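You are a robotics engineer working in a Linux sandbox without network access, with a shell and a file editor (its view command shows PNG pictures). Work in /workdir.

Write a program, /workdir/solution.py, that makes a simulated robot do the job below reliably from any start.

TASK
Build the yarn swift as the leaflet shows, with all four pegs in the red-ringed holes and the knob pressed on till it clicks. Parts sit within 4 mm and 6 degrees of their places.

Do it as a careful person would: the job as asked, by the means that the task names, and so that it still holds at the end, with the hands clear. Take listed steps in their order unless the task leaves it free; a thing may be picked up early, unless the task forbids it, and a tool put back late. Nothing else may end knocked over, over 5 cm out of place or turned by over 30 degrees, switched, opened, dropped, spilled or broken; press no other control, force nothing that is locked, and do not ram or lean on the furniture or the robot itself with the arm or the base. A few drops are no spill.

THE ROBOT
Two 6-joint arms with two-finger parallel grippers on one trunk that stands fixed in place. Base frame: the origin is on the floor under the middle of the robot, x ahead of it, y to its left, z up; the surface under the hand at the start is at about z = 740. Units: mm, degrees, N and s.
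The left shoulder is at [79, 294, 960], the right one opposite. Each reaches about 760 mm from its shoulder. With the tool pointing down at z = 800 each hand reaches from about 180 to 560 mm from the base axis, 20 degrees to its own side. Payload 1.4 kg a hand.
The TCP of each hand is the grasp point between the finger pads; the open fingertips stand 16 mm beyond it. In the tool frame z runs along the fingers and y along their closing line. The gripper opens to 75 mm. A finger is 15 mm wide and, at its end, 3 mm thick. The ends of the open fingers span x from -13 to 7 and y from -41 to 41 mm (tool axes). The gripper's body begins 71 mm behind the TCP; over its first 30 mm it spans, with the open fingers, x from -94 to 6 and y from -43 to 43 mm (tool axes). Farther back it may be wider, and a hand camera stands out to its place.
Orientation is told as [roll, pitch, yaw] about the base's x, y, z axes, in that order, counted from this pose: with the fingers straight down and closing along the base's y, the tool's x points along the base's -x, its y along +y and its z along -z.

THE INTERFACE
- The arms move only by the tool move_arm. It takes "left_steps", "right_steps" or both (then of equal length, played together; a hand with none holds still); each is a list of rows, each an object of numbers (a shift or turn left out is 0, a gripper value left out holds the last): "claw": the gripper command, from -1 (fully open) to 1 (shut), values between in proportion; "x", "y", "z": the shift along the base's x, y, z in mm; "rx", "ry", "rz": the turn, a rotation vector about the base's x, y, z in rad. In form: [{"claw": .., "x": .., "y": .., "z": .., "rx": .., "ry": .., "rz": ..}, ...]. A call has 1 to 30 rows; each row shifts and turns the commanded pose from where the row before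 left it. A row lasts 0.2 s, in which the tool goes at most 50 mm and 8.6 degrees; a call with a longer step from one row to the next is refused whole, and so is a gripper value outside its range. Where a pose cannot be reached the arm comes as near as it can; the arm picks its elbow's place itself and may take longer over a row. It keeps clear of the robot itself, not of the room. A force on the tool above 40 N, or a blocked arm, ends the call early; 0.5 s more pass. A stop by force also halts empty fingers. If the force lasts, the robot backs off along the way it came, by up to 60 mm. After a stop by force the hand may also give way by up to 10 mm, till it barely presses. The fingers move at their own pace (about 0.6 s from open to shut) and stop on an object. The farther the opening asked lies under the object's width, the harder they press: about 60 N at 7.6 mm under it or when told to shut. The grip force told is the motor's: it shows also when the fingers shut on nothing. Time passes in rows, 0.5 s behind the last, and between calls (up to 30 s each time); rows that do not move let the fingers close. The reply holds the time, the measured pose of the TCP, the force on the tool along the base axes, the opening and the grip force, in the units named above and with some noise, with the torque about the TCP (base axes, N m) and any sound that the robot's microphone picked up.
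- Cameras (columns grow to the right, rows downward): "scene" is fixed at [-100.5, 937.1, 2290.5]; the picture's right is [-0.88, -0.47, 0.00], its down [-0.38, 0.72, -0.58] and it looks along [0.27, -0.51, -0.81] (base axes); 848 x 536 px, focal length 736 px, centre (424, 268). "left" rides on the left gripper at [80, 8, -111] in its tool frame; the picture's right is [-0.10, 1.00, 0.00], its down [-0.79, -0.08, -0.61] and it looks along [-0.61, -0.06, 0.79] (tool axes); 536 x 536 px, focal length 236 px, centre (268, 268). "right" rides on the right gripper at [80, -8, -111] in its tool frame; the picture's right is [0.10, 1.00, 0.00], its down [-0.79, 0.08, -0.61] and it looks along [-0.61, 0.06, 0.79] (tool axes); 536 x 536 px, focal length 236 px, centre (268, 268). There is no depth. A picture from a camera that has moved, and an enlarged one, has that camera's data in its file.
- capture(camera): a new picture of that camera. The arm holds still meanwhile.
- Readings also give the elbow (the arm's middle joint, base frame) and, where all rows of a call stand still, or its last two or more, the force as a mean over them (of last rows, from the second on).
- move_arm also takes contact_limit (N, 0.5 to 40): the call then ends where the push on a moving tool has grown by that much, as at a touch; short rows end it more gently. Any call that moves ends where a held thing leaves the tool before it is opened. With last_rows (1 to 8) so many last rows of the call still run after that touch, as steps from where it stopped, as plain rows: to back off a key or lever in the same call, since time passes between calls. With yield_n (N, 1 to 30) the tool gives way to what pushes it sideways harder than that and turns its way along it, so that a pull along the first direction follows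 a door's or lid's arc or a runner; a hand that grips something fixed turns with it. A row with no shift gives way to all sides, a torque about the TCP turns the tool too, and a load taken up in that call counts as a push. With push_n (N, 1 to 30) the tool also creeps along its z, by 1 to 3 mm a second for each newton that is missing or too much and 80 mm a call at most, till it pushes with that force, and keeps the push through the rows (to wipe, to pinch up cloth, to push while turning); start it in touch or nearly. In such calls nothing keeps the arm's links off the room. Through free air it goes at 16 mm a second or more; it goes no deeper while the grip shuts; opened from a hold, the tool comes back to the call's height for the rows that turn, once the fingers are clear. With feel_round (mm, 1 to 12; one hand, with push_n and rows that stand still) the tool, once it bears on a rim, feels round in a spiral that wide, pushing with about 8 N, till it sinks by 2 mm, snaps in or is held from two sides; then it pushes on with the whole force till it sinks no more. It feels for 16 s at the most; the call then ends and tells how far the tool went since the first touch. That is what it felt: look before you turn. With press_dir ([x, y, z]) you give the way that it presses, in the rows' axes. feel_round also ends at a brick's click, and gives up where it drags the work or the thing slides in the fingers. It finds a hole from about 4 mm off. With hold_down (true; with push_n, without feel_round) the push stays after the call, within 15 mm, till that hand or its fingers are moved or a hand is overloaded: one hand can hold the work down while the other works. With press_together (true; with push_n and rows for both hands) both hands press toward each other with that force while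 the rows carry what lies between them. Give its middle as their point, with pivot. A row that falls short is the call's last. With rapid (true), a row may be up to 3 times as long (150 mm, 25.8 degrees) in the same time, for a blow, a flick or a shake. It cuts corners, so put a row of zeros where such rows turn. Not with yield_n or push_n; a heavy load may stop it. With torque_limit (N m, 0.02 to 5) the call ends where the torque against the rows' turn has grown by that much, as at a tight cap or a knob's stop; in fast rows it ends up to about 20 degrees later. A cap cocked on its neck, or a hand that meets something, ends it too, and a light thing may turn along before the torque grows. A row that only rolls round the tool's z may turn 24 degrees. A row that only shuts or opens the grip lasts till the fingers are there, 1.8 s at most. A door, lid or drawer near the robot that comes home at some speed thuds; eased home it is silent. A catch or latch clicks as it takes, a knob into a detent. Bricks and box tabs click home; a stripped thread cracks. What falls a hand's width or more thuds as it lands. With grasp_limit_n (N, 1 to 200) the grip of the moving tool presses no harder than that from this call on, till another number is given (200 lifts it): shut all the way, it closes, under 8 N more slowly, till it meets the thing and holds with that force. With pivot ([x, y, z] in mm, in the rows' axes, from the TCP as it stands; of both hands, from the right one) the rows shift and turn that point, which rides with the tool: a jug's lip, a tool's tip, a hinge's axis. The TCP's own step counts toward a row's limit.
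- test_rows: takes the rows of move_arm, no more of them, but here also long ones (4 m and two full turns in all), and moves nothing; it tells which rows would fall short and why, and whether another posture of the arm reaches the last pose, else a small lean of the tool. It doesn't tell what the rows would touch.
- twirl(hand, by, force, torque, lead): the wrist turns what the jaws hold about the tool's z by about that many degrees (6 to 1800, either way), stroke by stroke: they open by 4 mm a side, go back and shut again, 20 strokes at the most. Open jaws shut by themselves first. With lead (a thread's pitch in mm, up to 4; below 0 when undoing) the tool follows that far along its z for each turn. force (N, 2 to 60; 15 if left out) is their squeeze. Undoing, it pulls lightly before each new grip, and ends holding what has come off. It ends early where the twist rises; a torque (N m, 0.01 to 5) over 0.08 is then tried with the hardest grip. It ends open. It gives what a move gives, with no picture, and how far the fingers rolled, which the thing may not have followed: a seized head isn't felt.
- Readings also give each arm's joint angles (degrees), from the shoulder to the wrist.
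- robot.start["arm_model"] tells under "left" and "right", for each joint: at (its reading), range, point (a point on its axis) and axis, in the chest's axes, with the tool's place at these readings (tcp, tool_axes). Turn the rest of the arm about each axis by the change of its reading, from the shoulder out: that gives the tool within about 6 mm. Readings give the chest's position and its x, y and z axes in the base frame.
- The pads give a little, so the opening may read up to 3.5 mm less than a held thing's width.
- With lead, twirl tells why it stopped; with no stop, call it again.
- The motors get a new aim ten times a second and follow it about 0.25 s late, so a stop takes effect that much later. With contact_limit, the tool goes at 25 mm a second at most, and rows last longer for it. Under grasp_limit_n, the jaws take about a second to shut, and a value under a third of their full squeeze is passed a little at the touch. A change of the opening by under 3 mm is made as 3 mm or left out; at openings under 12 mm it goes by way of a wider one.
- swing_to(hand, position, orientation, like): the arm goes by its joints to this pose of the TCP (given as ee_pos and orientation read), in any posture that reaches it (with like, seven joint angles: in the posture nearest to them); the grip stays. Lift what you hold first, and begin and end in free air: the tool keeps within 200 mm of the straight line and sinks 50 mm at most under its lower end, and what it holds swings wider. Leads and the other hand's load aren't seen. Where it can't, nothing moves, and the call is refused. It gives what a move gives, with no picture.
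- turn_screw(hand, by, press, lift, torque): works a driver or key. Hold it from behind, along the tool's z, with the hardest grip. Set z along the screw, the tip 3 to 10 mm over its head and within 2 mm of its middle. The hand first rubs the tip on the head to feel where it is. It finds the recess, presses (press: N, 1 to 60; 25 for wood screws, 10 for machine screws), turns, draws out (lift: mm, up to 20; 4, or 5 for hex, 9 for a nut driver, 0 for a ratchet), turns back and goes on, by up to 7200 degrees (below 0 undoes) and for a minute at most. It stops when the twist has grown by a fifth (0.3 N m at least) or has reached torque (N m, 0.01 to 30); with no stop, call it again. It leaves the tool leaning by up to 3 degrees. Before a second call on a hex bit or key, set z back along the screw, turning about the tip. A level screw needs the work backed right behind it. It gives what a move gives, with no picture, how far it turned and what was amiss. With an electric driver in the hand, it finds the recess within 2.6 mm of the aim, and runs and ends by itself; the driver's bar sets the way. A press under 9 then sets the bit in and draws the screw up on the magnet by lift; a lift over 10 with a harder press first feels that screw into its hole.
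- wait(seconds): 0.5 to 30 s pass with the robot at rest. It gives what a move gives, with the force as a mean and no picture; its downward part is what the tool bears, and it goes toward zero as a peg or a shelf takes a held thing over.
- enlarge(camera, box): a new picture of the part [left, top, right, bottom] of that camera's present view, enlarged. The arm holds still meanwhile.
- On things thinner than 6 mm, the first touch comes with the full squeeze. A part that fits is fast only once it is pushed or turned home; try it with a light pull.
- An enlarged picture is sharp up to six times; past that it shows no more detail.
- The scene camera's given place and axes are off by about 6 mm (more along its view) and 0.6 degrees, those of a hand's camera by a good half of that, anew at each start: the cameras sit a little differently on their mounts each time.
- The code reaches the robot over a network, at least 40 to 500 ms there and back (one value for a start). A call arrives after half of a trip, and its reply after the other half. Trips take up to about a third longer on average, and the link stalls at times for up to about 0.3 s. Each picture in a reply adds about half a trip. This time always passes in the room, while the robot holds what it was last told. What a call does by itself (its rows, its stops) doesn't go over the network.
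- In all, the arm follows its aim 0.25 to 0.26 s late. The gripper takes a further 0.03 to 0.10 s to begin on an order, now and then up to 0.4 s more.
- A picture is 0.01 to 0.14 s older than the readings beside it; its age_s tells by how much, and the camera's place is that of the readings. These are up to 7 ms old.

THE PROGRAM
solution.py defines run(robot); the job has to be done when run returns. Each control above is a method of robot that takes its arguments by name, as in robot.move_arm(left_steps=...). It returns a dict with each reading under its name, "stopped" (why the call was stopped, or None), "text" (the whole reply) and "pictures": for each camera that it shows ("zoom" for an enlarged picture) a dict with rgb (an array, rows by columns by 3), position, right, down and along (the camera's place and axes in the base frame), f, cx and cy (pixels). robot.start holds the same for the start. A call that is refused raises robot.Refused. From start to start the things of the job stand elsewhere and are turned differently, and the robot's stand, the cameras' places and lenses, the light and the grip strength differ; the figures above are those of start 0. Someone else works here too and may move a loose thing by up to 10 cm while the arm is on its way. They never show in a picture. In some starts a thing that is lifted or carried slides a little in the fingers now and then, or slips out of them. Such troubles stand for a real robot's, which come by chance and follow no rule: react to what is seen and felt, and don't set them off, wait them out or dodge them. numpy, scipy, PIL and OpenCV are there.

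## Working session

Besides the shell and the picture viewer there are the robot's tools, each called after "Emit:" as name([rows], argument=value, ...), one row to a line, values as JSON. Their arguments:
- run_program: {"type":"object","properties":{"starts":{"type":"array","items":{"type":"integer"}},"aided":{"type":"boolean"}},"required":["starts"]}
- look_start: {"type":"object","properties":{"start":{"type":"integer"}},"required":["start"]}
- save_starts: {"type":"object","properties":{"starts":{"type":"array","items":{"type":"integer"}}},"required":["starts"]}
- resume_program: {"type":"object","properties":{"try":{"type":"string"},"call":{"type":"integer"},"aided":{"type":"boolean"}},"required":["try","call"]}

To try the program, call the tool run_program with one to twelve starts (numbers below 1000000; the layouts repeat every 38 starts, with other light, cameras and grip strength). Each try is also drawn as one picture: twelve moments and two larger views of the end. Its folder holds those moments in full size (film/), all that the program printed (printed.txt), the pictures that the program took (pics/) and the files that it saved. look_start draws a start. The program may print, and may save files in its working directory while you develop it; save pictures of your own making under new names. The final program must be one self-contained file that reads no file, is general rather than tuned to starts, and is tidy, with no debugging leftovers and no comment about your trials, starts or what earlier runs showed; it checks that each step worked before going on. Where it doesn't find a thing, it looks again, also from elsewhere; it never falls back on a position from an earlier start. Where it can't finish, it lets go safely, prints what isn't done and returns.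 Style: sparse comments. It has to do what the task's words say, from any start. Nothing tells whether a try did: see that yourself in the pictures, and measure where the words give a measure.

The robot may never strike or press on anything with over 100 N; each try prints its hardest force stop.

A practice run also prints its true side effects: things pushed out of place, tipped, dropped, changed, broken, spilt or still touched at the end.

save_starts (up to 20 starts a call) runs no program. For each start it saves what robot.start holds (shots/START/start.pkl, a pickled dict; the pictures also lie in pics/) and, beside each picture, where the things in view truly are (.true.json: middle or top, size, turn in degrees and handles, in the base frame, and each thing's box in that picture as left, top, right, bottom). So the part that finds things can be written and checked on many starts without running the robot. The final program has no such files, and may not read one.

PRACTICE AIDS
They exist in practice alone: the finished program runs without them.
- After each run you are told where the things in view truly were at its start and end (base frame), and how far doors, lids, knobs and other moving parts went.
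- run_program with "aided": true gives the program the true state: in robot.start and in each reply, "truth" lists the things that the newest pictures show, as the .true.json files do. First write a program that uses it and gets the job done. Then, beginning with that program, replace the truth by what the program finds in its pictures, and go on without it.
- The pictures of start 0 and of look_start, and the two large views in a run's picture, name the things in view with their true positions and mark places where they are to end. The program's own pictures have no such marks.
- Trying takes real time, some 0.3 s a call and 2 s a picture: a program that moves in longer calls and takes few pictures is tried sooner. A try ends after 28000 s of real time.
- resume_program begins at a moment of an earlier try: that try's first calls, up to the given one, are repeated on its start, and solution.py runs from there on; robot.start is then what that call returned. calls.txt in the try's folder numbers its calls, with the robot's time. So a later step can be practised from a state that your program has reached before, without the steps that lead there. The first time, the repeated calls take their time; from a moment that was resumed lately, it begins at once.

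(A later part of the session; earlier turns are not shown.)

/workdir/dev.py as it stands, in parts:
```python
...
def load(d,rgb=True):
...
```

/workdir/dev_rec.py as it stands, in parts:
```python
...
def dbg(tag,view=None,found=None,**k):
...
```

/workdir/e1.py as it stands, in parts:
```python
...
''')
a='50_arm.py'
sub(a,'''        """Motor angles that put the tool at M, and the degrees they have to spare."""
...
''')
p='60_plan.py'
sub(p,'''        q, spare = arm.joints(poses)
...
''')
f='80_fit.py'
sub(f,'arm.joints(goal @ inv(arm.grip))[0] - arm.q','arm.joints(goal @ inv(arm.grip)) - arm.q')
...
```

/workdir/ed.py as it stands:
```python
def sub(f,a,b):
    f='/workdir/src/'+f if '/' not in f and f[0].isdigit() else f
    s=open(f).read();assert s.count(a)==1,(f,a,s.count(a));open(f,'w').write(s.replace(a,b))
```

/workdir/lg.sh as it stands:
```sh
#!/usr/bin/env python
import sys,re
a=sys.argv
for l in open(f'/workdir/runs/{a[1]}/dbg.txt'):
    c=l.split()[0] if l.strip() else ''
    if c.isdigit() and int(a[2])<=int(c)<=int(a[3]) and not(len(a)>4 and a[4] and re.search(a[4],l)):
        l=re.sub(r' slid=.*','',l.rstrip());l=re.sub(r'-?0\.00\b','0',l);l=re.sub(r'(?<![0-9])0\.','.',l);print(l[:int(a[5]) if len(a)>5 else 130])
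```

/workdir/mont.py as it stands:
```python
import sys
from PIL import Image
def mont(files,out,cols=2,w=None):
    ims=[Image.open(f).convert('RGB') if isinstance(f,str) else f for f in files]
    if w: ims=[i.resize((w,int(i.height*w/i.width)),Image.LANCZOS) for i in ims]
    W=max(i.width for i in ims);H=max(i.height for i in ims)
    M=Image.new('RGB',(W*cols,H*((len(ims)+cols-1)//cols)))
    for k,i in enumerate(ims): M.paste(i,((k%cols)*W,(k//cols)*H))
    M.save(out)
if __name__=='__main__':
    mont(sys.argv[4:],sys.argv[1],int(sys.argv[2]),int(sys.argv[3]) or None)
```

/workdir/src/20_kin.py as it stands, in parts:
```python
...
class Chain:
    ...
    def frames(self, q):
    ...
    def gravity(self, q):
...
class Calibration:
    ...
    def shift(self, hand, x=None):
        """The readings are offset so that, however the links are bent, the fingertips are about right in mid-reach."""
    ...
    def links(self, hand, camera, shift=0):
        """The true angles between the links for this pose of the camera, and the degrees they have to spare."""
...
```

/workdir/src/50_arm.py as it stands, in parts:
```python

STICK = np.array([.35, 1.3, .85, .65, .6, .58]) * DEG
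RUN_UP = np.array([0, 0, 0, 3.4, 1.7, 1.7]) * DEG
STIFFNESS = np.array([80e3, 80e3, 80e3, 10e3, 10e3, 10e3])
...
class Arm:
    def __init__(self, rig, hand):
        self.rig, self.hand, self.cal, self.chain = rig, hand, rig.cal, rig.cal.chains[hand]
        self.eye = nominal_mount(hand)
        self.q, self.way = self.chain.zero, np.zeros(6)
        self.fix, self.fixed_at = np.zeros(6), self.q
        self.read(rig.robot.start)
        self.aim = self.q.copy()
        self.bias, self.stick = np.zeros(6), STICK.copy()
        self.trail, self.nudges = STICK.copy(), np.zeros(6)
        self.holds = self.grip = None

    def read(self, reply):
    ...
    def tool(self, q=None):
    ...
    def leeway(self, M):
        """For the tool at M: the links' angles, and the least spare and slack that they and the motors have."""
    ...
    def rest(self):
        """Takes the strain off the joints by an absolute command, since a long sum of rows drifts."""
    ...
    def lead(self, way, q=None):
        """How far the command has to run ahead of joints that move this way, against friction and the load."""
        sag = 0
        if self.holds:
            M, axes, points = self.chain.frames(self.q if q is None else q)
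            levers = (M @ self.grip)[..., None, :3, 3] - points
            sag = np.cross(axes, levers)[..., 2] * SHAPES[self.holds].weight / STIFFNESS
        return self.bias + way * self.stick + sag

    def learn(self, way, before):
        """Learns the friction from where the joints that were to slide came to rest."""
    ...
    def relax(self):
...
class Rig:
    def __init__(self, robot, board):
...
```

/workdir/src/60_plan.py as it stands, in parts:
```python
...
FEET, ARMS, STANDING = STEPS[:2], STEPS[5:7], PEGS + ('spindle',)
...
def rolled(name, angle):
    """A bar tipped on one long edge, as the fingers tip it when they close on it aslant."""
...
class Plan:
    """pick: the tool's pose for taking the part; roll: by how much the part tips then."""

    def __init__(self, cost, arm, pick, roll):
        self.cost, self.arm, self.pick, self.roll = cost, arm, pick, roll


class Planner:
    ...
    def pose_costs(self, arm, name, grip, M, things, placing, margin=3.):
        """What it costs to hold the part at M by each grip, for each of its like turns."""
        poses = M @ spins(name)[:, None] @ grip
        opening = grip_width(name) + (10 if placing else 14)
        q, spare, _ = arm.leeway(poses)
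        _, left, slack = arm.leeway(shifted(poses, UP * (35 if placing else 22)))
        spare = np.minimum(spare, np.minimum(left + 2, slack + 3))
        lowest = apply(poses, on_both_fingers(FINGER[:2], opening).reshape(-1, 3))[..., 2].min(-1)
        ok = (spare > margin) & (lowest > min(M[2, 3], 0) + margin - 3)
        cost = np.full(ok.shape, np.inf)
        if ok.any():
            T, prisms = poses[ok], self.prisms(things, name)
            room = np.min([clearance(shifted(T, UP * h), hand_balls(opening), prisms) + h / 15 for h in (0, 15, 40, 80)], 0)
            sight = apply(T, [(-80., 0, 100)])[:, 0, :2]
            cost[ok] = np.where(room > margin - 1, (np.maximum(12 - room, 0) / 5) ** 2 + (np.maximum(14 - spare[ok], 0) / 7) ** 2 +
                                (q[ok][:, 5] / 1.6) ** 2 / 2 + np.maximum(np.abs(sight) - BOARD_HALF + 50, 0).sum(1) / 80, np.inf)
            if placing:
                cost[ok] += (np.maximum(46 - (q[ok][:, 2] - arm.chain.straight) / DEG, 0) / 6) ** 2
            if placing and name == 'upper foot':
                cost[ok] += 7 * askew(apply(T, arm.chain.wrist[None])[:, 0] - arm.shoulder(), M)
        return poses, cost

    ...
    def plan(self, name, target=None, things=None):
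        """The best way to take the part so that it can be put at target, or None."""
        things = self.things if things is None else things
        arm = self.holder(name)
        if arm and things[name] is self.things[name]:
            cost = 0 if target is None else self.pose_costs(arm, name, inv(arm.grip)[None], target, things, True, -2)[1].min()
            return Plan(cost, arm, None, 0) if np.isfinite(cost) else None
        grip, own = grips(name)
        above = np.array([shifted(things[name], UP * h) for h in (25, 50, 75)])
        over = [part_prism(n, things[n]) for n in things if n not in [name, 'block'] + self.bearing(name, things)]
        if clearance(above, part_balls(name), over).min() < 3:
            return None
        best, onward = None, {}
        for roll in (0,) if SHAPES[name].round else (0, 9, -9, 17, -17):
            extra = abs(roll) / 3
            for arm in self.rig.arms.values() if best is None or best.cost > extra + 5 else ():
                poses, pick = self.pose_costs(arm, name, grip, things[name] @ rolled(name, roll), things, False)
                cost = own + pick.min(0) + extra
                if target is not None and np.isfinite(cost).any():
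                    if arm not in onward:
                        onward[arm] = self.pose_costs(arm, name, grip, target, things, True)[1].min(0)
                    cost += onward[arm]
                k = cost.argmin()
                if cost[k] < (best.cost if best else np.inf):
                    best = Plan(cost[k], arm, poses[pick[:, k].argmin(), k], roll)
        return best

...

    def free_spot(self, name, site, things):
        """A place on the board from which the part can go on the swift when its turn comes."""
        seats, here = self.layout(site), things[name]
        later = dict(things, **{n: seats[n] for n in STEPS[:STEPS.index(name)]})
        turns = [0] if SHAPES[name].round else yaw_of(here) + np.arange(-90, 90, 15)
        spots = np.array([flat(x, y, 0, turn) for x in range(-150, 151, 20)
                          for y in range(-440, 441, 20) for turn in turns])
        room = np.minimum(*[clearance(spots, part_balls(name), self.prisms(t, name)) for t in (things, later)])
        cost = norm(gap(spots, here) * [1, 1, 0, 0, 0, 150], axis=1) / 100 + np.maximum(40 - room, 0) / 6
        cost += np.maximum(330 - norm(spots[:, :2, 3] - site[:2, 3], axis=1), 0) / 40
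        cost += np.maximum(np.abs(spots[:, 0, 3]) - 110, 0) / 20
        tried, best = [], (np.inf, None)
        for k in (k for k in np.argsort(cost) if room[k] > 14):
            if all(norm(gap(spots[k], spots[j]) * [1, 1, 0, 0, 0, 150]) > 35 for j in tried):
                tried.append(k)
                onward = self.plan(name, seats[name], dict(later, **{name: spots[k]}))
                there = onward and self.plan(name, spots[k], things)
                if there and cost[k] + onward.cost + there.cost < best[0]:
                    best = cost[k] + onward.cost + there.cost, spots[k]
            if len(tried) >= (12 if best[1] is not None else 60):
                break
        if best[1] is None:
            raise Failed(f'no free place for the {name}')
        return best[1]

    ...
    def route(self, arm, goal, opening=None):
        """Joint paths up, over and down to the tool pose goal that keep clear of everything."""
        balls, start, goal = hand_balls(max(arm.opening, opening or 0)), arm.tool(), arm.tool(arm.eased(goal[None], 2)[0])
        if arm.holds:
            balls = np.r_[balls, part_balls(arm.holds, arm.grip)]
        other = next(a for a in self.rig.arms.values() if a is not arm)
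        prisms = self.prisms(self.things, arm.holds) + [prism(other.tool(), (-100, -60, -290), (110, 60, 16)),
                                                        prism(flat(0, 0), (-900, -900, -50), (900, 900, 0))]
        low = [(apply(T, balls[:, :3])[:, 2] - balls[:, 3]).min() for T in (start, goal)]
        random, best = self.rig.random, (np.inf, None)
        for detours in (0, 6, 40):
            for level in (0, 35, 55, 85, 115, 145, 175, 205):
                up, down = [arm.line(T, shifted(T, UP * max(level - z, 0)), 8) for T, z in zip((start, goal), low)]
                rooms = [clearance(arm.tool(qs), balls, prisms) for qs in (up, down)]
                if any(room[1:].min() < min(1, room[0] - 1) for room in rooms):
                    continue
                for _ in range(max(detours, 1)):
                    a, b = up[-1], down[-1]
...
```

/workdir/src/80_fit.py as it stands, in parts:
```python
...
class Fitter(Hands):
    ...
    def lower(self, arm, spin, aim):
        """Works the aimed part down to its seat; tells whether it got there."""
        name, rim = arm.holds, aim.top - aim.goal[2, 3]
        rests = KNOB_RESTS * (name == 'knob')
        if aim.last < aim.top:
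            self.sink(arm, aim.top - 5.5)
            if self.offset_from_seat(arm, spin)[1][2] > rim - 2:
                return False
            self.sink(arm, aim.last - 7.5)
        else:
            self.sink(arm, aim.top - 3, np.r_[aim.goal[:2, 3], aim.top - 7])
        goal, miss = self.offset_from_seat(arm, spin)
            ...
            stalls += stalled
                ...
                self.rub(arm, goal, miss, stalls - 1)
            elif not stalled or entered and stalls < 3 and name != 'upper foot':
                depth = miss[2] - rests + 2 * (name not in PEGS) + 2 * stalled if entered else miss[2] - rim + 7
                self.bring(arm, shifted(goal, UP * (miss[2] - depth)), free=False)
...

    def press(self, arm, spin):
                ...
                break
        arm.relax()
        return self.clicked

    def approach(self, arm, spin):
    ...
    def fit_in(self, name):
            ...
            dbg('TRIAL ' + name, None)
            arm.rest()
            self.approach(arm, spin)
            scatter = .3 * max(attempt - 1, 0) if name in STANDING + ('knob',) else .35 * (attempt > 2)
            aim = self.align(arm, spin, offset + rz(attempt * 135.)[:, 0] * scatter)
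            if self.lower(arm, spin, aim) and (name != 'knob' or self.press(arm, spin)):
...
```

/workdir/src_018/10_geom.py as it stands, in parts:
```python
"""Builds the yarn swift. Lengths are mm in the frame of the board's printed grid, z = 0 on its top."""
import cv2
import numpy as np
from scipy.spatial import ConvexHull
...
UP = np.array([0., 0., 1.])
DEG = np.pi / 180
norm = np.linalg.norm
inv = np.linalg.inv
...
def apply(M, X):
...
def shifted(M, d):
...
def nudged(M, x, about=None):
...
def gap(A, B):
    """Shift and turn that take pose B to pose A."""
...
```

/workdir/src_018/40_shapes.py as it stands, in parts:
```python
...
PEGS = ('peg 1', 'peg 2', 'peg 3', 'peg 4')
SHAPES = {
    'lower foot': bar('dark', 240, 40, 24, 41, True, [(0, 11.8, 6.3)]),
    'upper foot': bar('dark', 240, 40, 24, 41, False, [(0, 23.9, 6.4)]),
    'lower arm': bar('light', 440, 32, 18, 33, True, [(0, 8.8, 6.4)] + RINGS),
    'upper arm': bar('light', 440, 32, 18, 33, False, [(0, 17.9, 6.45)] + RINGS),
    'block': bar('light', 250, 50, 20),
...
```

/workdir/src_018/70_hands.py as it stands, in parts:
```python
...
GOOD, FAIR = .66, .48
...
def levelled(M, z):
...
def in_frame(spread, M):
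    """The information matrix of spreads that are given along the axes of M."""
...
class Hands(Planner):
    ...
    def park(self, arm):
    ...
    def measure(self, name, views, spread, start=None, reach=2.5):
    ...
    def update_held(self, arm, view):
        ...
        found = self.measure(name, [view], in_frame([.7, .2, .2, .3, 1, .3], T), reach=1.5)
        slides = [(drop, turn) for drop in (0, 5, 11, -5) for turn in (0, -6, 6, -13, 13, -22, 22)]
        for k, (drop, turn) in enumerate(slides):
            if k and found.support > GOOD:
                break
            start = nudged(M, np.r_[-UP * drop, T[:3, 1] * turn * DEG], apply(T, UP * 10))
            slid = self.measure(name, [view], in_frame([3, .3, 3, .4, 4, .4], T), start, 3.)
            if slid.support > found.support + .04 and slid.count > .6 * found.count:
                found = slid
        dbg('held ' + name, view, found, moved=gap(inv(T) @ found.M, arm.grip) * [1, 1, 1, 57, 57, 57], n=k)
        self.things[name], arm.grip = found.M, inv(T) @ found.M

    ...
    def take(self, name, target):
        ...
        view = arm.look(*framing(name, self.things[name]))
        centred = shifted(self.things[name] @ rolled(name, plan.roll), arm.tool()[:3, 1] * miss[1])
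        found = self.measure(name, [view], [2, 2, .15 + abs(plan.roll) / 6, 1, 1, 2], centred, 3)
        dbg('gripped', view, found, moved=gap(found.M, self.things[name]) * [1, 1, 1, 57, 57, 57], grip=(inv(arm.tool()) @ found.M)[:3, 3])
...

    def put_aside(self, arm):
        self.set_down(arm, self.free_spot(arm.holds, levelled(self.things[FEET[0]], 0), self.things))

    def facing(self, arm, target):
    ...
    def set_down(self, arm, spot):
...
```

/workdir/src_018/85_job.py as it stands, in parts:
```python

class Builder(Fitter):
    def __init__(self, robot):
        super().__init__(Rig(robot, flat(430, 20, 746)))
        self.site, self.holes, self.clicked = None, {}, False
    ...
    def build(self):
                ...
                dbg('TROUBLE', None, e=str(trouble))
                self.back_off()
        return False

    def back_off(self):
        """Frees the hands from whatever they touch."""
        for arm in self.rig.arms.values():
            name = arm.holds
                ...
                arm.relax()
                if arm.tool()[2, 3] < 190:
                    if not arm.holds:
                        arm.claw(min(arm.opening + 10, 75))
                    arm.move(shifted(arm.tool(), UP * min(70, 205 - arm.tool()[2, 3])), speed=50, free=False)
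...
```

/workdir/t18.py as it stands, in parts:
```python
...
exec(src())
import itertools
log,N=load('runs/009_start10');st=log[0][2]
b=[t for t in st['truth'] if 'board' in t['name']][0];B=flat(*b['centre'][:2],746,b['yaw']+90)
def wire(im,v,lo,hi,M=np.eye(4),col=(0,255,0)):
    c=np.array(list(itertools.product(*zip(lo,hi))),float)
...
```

```bash
cd /workdir && cat > e2.py <<'EOF'
from ed import sub
sub('70_hands.py','''        slides = [(drop, turn) for drop in (0, 5, 11, -5) for turn in (0, -6, 6, -13, 13, -22, 22)]
        for k, (drop, turn) in enumerate(slides):
            if k and found.support > GOOD:
                break
            start = nudged(M, np.r_[-UP * drop, T[:3, 1] * turn * DEG], apply(T, UP * 10))
            slid = self.measure(name, [view], in_frame([3, .3, 3, .4, 4, .4], T), start, 3.)
            if slid.support > found.support + .04 and slid.count > .6 * found.count:
                found = slid
        dbg('held ' + name, view, found, moved=gap(inv(T) @ found.M, arm.grip) * [1, 1, 1, 57, 57, 57], n=k)
''','''        best, count = found.support + .035, found.count
        for drop, turn in itertools.product((0, 5, 11, -5), (0, -6, 6, -13, 13, -22, 22)):
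            start = nudged(M, np.r_[-UP * drop, T[:3, 1] * turn * DEG], apply(T, UP * 10))
            slid = self.measure(name, [view], in_frame([3, .3, 3, .4, 4, .4], T), start, 3.)
            moved = gap(slid.M, M)
            score = slid.support - .008 * norm(moved[3:]) / DEG - .012 * max(moved[2], 0)
            if score > best and slid.count > .6 * count:
                best, found = score, slid
            if found.support > GOOD:
                break
        dbg('held ' + name, view, found, moved=gap(inv(T) @ found.M, arm.grip) * [1, 1, 1, 57, 57, 57])
''')
sub('10_geom.py','import cv2\n','import itertools\n\nimport cv2\n')
EOF
python e2.py; ./lg.sh 018_start17 213 233 "trim|rest|hover|stand" 150; echo; ./lg.sh 017_start4 128 161 "trim|rest|hover|stand" 150 | head -24; n=$(grep -n "TRIAL peg 2" runs/018_start20/dbg.txt | cut -d: -f2 | cut -d' ' -f1 | tr '\n' ' '); echo $n
```

```text
217 held lower arm v217 sup .79/457 moved=[.03 0 -.01 .02 -.01 -.01] n=1
223 held lower arm v223 sup .79/456 moved=[0 -.01 -.01 .01 0 0] n=1
223 aligned parts=[.26 .83 .15]
225 held lower arm v225 sup .79/447 moved=[.01 0 0 -.01 -.01 .01] n=1
225 DEPTH lower arm rim=20 miss=[-3.52 -1.20 9.37 -.17 .53 .18] own=[-.91 3.61]
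227 held lower arm v227 sup .79/442 moved=[0 0 -.01 -.01 0 0] n=1
227 DEPTH lower arm rim=20 miss=[-4.06 -1.87 .55 -.36 .57 -.12] own=[-1.53 4.20]
231 built lower arm v231 sup .78/618 miss=[-4.00 -1.74 .71 -.13 -.55 .85]
231 TROUBLE e=the lower arm is not seated

128 loose riser v128 sup .73/803 moved=[.03 -.06 -.10 -.09 -.04 0]
128 at grip miss=[-2.63 3.47 -4.98 -.65 -.21 .14]
131 loose riser v131 sup .71/845 moved=[.02 -.03 -.10 -.08 -.04 0]
131 at grip miss=[1.61 -1.76 .37 .26 .09 -.27]
132 shut opening=39.50
133 gripped v133 sup .18/353 moved=[-.18 -1.08 -.08 .37 .32 0] grip=[4.54 -6.81 21.85]
135 TRIAL riser
137 held riser v137 sup .20/347 moved=[-6.26 .47 7.07 .19 2.95 -.04] n=27
137 spindle v137 sup .73/142 tilt=.16
139 held riser v139 sup .25/371 moved=[1.23 .70 -2.00 1.32 3.14 -.64] n=27
144 held riser v144 sup .31/376 moved=[-.20 .60 .01 .61 -.06 -.37] n=27
146 held riser v146 sup .36/404 moved=[1.02 1.02 -4.68 .27 -4.39 -.42] n=27
155 held riser v155 sup .38/409 moved=[.20 1.36 -2.36 -.51 -2.87 .43] n=27
160 held riser v160 sup .59/394 moved=[-.20 1.86 .17 -2.13 -.25 .92] n=27
354 371 390
```

```bash
cd /workdir && cat > e3.py <<'EOF'
from ed import sub
sub('70_hands.py','''        centred = shifted(self.things[name] @ rolled(name, plan.roll), arm.tool()[:3, 1] * miss[1])
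''','''        closing = arm.tool()[:3, 1]
        centred = shifted(self.things[name] @ rolled(name, plan.roll), closing * (closing @ gap(arm.tool(), goal)[:3]))
''')
EOF
python e3.py; ./lg.sh 018_start20 346 408 "trim|rest" 150 | head -50
```

```text
346 loose peg 2 v346 sup .80/224 moved=[.18 .67 -.04 0 -.14 0]
346 over err=[-.45 -1.37 71.29 .17 -.03 .14]
349 loose peg 2 v349 sup .80/434 moved=[-.03 .02 .05 .04 -.17 0]
349 at grip miss=[.78 -.34 -.34 .13 .05 -.04]
350 shut opening=13.30
351 gripped v351 sup .80/114 moved=[-.23 .08 .10 .08 .44 0] grip=[36.03 .49 57.34]
354 TRIAL peg 2
356 held peg 2 v356 sup .80/136 moved=[.06 0 .01 .03 .12 -.02] n=1
356 arms lower arm v356 sup .82/473 moved=[.22 .44 -.31 -.05 .36 -.64] z=62.05 tilt=.47
358 held peg 2 v358 sup .79/136 moved=[-.06 -.05 .01 .03 -.08 -.02] n=1
358 arms lower arm v358 sup .82/481 moved=[-.06 -.03 .02 -.10 .29 0] z=62.07 tilt=.16
358 hover error=[1.13 -.08 0] height=4.73 tilt=.29
362 held peg 2 v362 sup .79/136 moved=[.01 -.06 -.01 .03 0 -.02] n=1
362 arms lower arm v362 sup .81/970 moved=[0 -.01 .03 -.01 .02 0] z=62.10 tilt=.14
362 hover error=[-.38 -.30 0] height=5.12 tilt=.08
362 aligned parts=[.46 .16 0]
364 held peg 2 v364 sup .78/110 moved=[.01 .01 -.01 -.02 .02 .02] n=1
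364 arms lower arm v364 sup .82/470 moved=[-.10 -.10 -.02 -.02 .07 .06] z=62.08 tilt=.07
364 DEPTH peg 2 rim=13.00 miss=[-.20 -.36 3.91 .15 -.12 .08] own=[-.18 .37]
366 held peg 2 v366 sup .78/110 moved=[.01 0 0 -.01 .03 .01] n=1
366 arms lower arm v366 sup .82/469 moved=[-.01 .01 0 0 -.01 -.01] z=62.08 tilt=.08
366 DEPTH peg 2 rim=13.00 miss=[.20 .35 3.28 .30 -.19 .09] own=[.17 -.37]
368 held peg 2 v368 sup .78/110 moved=[.03 -.01 -.01 .01 -.02 0] n=1
368 arms lower arm v368 sup .82/471 moved=[.01 .04 .01 -.02 -.01 -.13] z=62.09 tilt=.08
368 DEPTH peg 2 rim=13.00 miss=[.19 .69 3.46 .40 -.28 .21] own=[.45 -.56]
370 held peg 2 v370 sup .77/110 moved=[.02 0 0 0 .03 0] n=1
370 arms lower arm v370 sup .82/470 moved=[-.02 0 -.01 0 0 -.04] z=62.08 tilt=.09
370 DEPTH peg 2 rim=13.00 miss=[.18 .69 3.28 .47 -.19 -.15] own=[.46 -.54]
371 TRIAL peg 2
373 held peg 2 v373 sup .79/136 moved=[-.06 -.05 -.01 .05 .06 -.04] n=1
373 arms lower arm v373 sup .82/489 moved=[.09 -.05 -.01 .10 -.24 .26] z=62.07 tilt=.34
375 held peg 2 v375 sup .76/136 moved=[.04 -.01 .01 0 .08 0] n=1
375 arms lower arm v375 sup .82/479 moved=[-.05 -.03 0 -.06 .19 -.01] z=62.07 tilt=.15
375 hover error=[.65 .21 0] height=.58 tilt=.22
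376 hover error=[.44 .52 0] height=-1.85 tilt=.09
377 hover error=[.31 .40 0] height=-1.68 tilt=.05
378 hover error=[.59 .18 0] height=3.57 tilt=.06
379 held peg 2 v379 sup .78/136 moved=[-.06 -.03 .02 .03 -.13 -.02] n=1
379 arms lower arm v379 sup .80/963 moved=[.03 0 .05 -.01 -.01 .13] z=62.12 tilt=.16
379 hover error=[.25 -.24 0] height=3.49 tilt=.13
379 aligned parts=[.06 .34 0]
381 held peg 2 v381 sup .79/118 moved=[.03 0 -.01 -.02 -.02 .01] n=1
381 arms lower arm v381 sup .82/477 moved=[-.05 .03 -.04 -.03 .04 .08] z=62.08 tilt=.12
381 DEPTH peg 2 rim=13.00 miss=[.17 .67 8.91 .45 -.29 -.06] own=[.45 -.53]
383 held peg 2 v383 sup .78/110 moved=[.01 .01 -.01 -.02 .01 .02] n=1
383 arms lower arm v383 sup .82/470 moved=[-.04 .01 0 .01 .04 -.03] z=62.07 tilt=.08
383 DEPTH peg 2 rim=13.00 miss=[-.11 .20 3.87 .31 -.19 -.03] own=[.23 -.03]
385 held peg 2 v385 sup .78/110 moved=[.01 0 -.01 -.01 0 .01] n=1
385 arms lower arm v385 sup .82/470 moved=[0 -.01 .01 0 .01 0] z=62.08 tilt=.07
385 DEPTH peg 2 rim=13.00 miss=[-.12 .19 3.75 .32 -.17 -.04] own=[.22 -.02]
```

```bash
cd /workdir && cat > t69.py <<'EOF'
from dev import *
out={}
for r in sorted(glob.glob('runs/%s_start*'%(sys.argv[1] if sys.argv[1:] else '01[6-8]'))):
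    log,notes=pickle.load(open(r+'/rec.pkl','rb'));last=None
    for n in notes:
        if n['tag'].startswith('DEPTH'): last=n
        if n['tag'].startswith('built') and last is not None:
            name=n['tag'][6:].rstrip(' 1234');out.setdefault(name,[]).append((last['k']['miss'][2],n['k']['miss'][2],np.hypot(*n['k']['miss'][:2])));last=None
for k,v in out.items():
    v=np.array(v);print(k.ljust(11),len(v),'depth',np.percentile(v[:,0],[0,10,50,90,100]).round(1),'built z',np.percentile(v[:,1],[0,10,50,90,100]).round(1),'xy',np.percentile(v[:,2],[50,90,100]).round(1))
EOF
python t69.py; ./lg.sh 018_start20 388 412 "trim|rest|hover|arms" 150 | head -20
```

```text
upper foot  25 depth [-0.3 -0.1  0.3  0.7  1.3] built z [-0.8 -0.6 -0.3  0.1  0.2] xy [0.4 0.6 0.7]
spindle     24 depth [-1.7 -0.8 -0.1  1.3  1.9] built z [-1.4 -0.9 -0.5  0.1  0.3] xy [0.7 1.1 1.5]
riser       24 depth [-0.5 -0.4 -0.2  1.   1.4] built z [-0.2 -0.2 -0.2 -0.  -0. ] xy [0.5 0.9 1.3]
ring        24 depth [0.  0.1 0.2 1.3 1.9] built z [-0.6  0.2  0.6  1.   1.3] xy [0.9 2.  2.6]
lower arm   25 depth [0.2 0.3 0.6 1.1 1.3] built z [0.3 0.4 0.6 0.9 0.9] xy [1.2 2.4 4.4]
upper arm   24 depth [-0.2 -0.1  0.4  1.3  1.7] built z [-0.4 -0.4 -0.1  0.1  0.1] xy [0.4 0.7 0.8]
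peg         102 depth [-0.8 -0.4  0.5 10.2 11.1] built z [-1.8 -1.2 -0.6  0.1  1. ] xy [0.5 1.1 1.7]
knob        21 depth [2.2 2.3 2.5 3.1 4.4] built z [0.3 0.5 0.8 0.9 1. ] xy [0.6 1.5 2.2]
389 held peg 2 v389 sup .78/110 moved=[.01 -.01 0 .01 -.01 0] n=1
389 DEPTH peg 2 rim=13.00 miss=[.20 .70 3.89 .44 -.27 .02] own=[.46 -.57]
390 TRIAL peg 2
392 held peg 2 v392 sup .80/136 moved=[-.02 -.03 0 .04 .05 -.03] n=1
394 held peg 2 v394 sup .79/136 moved=[-.02 -.02 .02 .03 -.02 -.02] n=1
394 aligned parts=[.48 .15 0]
396 held peg 2 v396 sup .78/110 moved=[.04 .02 -.01 -.04 .03 .03] n=1
396 DEPTH peg 2 rim=13.00 miss=[-.05 -.06 4.37 .21 -.14 -.07] own=[-.02 .07]
398 held peg 2 v398 sup .78/110 moved=[.02 .01 -.01 -.01 .02 .01] n=1
398 DEPTH peg 2 rim=13.00 miss=[.26 .53 4.65 .33 -.19 -.04] own=[.28 -.51]
400 held peg 2 v400 sup .79/110 moved=[-.11 .02 .05 -.02 .03 .02] n=1
400 DEPTH peg 2 rim=13.00 miss=[-.08 .10 .07 .32 -.15 .06] own=[.13 .01]
404 built peg 2 v404 sup .79/200 miss=[.35 .46 -1.18 -.51 .38 0]
404 take peg 3 hand=right cost=.83 roll=0
408 loose peg 3 v408 sup .76/257 moved=[.18 .68 -.04 .01 -.19 0]
408 over err=[-.43 -1.50 69.04 -.52 .18 -.11]
411 loose peg 3 v411 sup .79/528 moved=[0 -.07 -.06 -.02 -.13 0]
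411 at grip miss=[1.07 -.19 .95 -.05 -.09 .02]
412 shut opening=12.50
```

```bash
cd /workdir && cat t55.py | head -40
```

```text
from dev import *
G={};exec(src(),G);DEG=G['DEG']
from scipy.spatial.transform import Rotation as Ro
P=lambda p,o:G['pose'](Ro.from_euler('xyz',o,degrees=True).as_matrix()@G['DOWN'],p)
def moves(d,h):
    log,notes=pickle.load(open(d+'/rec.pkl','rb'))
    ch=G['Chain'](log[0][2],h);r=log[0][2];C=P(r[h+'_ee_pos'],r[h+'_orientation']);q0=ch.zero/DEG;since=0
    for i,(nm,a,r) in enumerate(log):
        if nm=='swing_to' and a['hand']==h: C=P(a['position'],a['orientation']);since=0
        q=np.array(r[h+'_joint angles'])[[0,1,3,4,5,6]] if h+'_joint angles' in r else None
        if h+'_steps' in a:
            since+=1
            for x in a[h+'_steps']: C=G['nudged'](C,np.array([x.get(k,0) for k in ('x','y','z','rx','ry','rz')]))
            yield i,ch.ik(C)[0]/DEG,q0,q,r['stopped'],ch.gravity(q*DEG),since,np.array(r[h+'_ee_pos']),C[:3,3]
            if r['stopped']: C=P(r[h+'_ee_pos'],r[h+'_orientation'])
        if q is not None: q0=q
if __name__=='__main__':
    for i,aim,q0,q,st,g,s,p,c in moves('runs/018_start17','right'):
        if 348<=i<=358 or 378<i<390: print(i,'aim-q',(aim-q)[1:4],'moved',(q-q0)[1:4],'g',g[1:3],'lag',np.linalg.norm(p-c).round(),st and st[30:50])
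    A=[]
    for d in sorted(glob.glob('runs/01[78]_start*')):
        for h in ('left','right'):
            for i,aim,q0,q,st,g,s,p,c in moves(d,h):
                if s<12 and not st: A.append((g[1],g[2],*(aim-q)[1:3],*(q-q0)[1:3],np.linalg.norm(p-c)))
    A=np.array(A)
    for j in (0,1):
        e=np.percentile(A[:,j],[0,5,25,50,75,95,100])
        for lo,hi in zip(e[:-1],e[1:]):
            m=(A[:,j]>=lo)&(A[:,j]<=hi);u=m&(A[:,4+j]<-.25)&(A[:,2+j]<0);dn=m&(A[:,4+j]>.25)&(A[:,2+j]>0)
            print('j',j+2,'g %.1f..%.1f'%(lo,hi),'up',np.percentile(A[u,2+j],[10,50,90]),u.sum(),'down',np.percentile(A[dn,2+j],[10,50,90]),dn.sum())
    print('lag when j2 stood',np.percentile(A[np.abs(A[:,4])<.15,6],[50,90,99,100]))
```

```bash
cd /workdir && python t55.py | tail -13
```

```text
j 2 g 3.1..6.8 up [-1.49 -1.12 -0.77] 107 down [0.54 0.78 1.  ] 69
j 2 g 6.8..10.0 up [-1.68 -1.35 -0.97] 355 down [0.76 0.99 1.24] 343
j 2 g 10.0..10.8 up [-1.71 -1.38 -0.37] 285 down [0.85 1.13 1.41] 321
j 2 g 10.8..12.2 up [-2.13 -1.75 -1.26] 242 down [0.78 1.14 1.54] 324
j 2 g 12.2..13.1 up [-2.3  -1.83 -1.3 ] 179 down [0.84 1.24 1.63] 266
j 2 g 13.1..14.1 up [-2.71 -2.11 -1.46] 52 down [0.72 1.37 1.91] 92
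j 3 g 2.5..4.4 up [-1.36 -1.02 -0.74] 58 down [0.38 0.66 0.92] 130
j 3 g 4.4..5.3 up [-1.57 -1.11 -0.68] 240 down [0.31 0.71 1.06] 317
j 3 g 5.3..5.6 up [-1.63 -1.11 -0.56] 331 down [0.4  0.92 1.57] 529
j 3 g 5.6..5.7 up [-1.7  -1.19 -0.64] 363 down [0.36 0.9  1.42] 330
j 3 g 5.7..6.2 up [-1.73 -1.17 -0.58] 245 down [0.3  0.8  1.36] 281
j 3 g 6.2..6.6 up [-1.87 -1.18 -0.63] 55 down [0.23 0.8  1.49] 73
lag when j2 stood [  3.58  12.88  23.41 105.32]
```

```bash
cd /workdir && cat > t70.py <<'EOF'
from dev import *
S=[]
for r in sorted(glob.glob('runs/%s_start*'%(sys.argv[1] if sys.argv[1:] else '01[78]'))):
    log,notes=pickle.load(open(r+'/rec.pkl','rb'))
    for n in notes:
        if n['tag'].startswith('aligned'):
            for h,a in n['state'][3].items():
                if a[4]: S.append(a[2]*57.3)
S=np.array(S);print('bias',S[:,:6].mean(0),S[:,:6].std(0),'\nstick',S[:,6:].mean(0),S[:,6:].std(0))
EOF
python t70.py
```

```text
bias [-0.   -0.03 -0.06 -0.01  0.02  0.02] [0.07 0.15 0.18 0.12 0.06 0.05] 
stick [0.32 1.3  0.94 0.82 0.59 0.66] [0.05 0.12 0.12 0.09 0.1  0.06]
```

```bash
cd /workdir && cat > e4.py <<'EOF'
from ed import sub
a='50_arm.py'
sub(a,'STICK = np.array([.35, 1.3, .85, .65, .6, .58]) * DEG\n','STICK = np.array([.33, 1.35, .92, .75, .6, .62]) * DEG\nSTICK_PER_NM = np.array([0, .075, 0, 0, 0, 0]) * DEG\n')
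sub(a,'''        sag = 0
        if self.holds:
            M, axes, points = self.chain.frames(self.q if q is None else q)
            levers = (M @ self.grip)[..., None, :3, 3] - points
            sag = np.cross(axes, levers)[..., 2] * SHAPES[self.holds].weight / STIFFNESS
        return self.bias + way * self.stick + sag
''','''        q, sag = self.q if q is None else q, 0
        if self.holds:
            M, axes, points = self.chain.frames(q)
            sag = np.cross(axes, (M @ self.grip)[:3, 3] - points)[:, 2] * SHAPES[self.holds].weight / STIFFNESS
        return self.bias + way * (self.stick + STICK_PER_NM * (self.chain.gravity(q) - 11.5)) + sag
''')
sub(a,'''        self.holds = self.grip = None
''','''        self.holds, self.grip, self.shunned = None, None, []
''')
sub('80_fit.py','''entered and stalls < 3 and name != 'upper foot':
                depth = miss[2] - rests + 2 * (name not in PEGS) + 2 * stalled if entered else miss[2] - rim + 7''','''entered and stalls < 4 and name != 'upper foot':
                depth = miss[2] - rests + 2 - (name in PEGS) + 2.5 * stalls * stalled if entered else miss[2] - rim + 7''')
sub('60_plan.py','''            if placing:
                cost[ok] += (np''','''            for S in arm.shunned:
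                cost[ok] += 4 * np.exp(-((gap(T, S) / [40, 40, 200, .2, .2, .2]) ** 2).sum(1))
            if placing:
                cost[ok] += (np''')
sub('60_plan.py','''    def free_spot(self, name, site, things):
        """A place on the board from which the part can go on the swift when its turn comes."""
''','''    def free_spot(self, name, site, things, for_good=False):
        """A place on the board from which the part can go on the swift when its turn comes."""
''')
sub('60_plan.py','''                onward = self.plan(name, seats[name], dict(later, **{name: spots[k]}))
''','''                onward = Plan(0) if for_good else self.plan(name, seats[name], dict(later, **{name: spots[k]}))
''')
sub('60_plan.py','def __init__(self, cost, arm, pick, roll):','def __init__(self, cost, arm=None, pick=None, roll=0):')
sub('60_plan.py','Plan(cost, arm, None, 0)','Plan(cost, arm)')
sub('70_hands.py','''    def put_aside(self, arm):
        self.set_down(arm, self.free_spot(arm.holds, levelled(self.things[FEET[0]], 0), self.things))
''','''    def put_aside(self, arm, for_good=False):
        self.set_down(arm, self.free_spot(arm.holds, levelled(self.things[FEET[0]], 0), self.things, for_good))
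''')
j='85_job.py'
sub(j,'''                self.back_off()
        return False

    def back_off(self):
        """Frees the hands from whatever they touch."""
''','''                self.back_off(shun=not isinstance(trouble, Lost))
        return False

    def back_off(self, shun):
        """Frees the hands from whatever they touch; with shun, later plans avoid the pose in which a hand failed."""
''')
sub(j,'''                if arm.tool()[2, 3] < 190:
''','''                if arm.tool()[2, 3] < 190:
                    arm.shunned += [arm.tool()] * shun
''')
sub(j,'''            try:
                if arm.holds:
                    self.put_aside(arm)
                self.park(arm)
            except Failed as trouble:
                print('Trouble:', trouble)
''','''            with told():
                if arm.holds:
                    self.put_aside(arm, for_good=True)
            with told():
                self.park(arm)
''')
sub(j,'''            try:
                arm.relax()
''','''            with told():
                arm.relax()
''')
sub(j,'''                arm.rest()
            except Failed as trouble:
                print('Trouble:', trouble)
''','''                arm.rest()
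''')
sub(j,'''

class Builder(Fitter):''','''

@contextlib.contextmanager
def told():
    """Prints a trouble and goes on."""
    try:
        yield
    except Failed as trouble:
        print('Trouble:', trouble)


class Builder(Fitter):''')
sub('10_geom.py','import itertools\n','import contextlib\nimport itertools\n')
EOF
python e4.py && ./build.sh ex8.py && cat t20.py | head -30 && (time python t21.py 17 4 9 | cut -c1-150)
```

```text
2126 solution.py
from dev import *
exec(src('src/[1-6]*.py'))
L=pickle.load(open('layouts.pkl','rb'))
class R: pass
def setup(k):
    r=R();r.start=pickle.load(open(f'shots/{k}/start.pkl','rb'));B,things=L[k];rig=Rig(r,B);P=Planner(rig);P.things=dict(things);return P,B
if __name__=='__main__':
  for k in map(int,sys.argv[1:]) if sys.argv[1:] else range(26):
    P,B=setup(k);t=time.time();site=P.choose_site();S=B@site
    seats=P.layout(site);th=dict(P.things);mv=P.in_the_way(site,th);out=[]
    for n in mv: del th[n]
    for n in STEPS:
        if n in th:
            p=P.plan(n,seats[n],th);out.append('%s%.1f/%d'%(p.arm.hand[0],p.cost,round(np.arcsin(p.grip[0,2])/DEG)) if p else 'NONE')
        else: out.append('-')
        th[n]=seats[n]
    print(k,'%.0fs'%(time.time()-t),S[:2,3].astype(int),int(yaw_of(S)),'stay'*(site is P.things['lower foot']),mv,' '.join(out),flush=True)
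17 20s [415 -20] 119 lower arm> l1 lower foot> r1 | l3 r0 l4 l6 l2 r1 r2 r2 r0 r0 l3 sw l -204
4 21s [415 -60] 99 lower foot> l3 | l8 r0 l5 l5 l1 r1 r2 r1 r0 r0 l2 sw l 109
9 21s [400   0] 150 ring> l0 upper arm> roll17 r7 lower foot> l1 | l4 r0 l4 l4 l1 r2 l2 r2 r0 r0 l2 sw r 205
real	1m2.495s
user	1m2.471s
sys	0m0.169s
```

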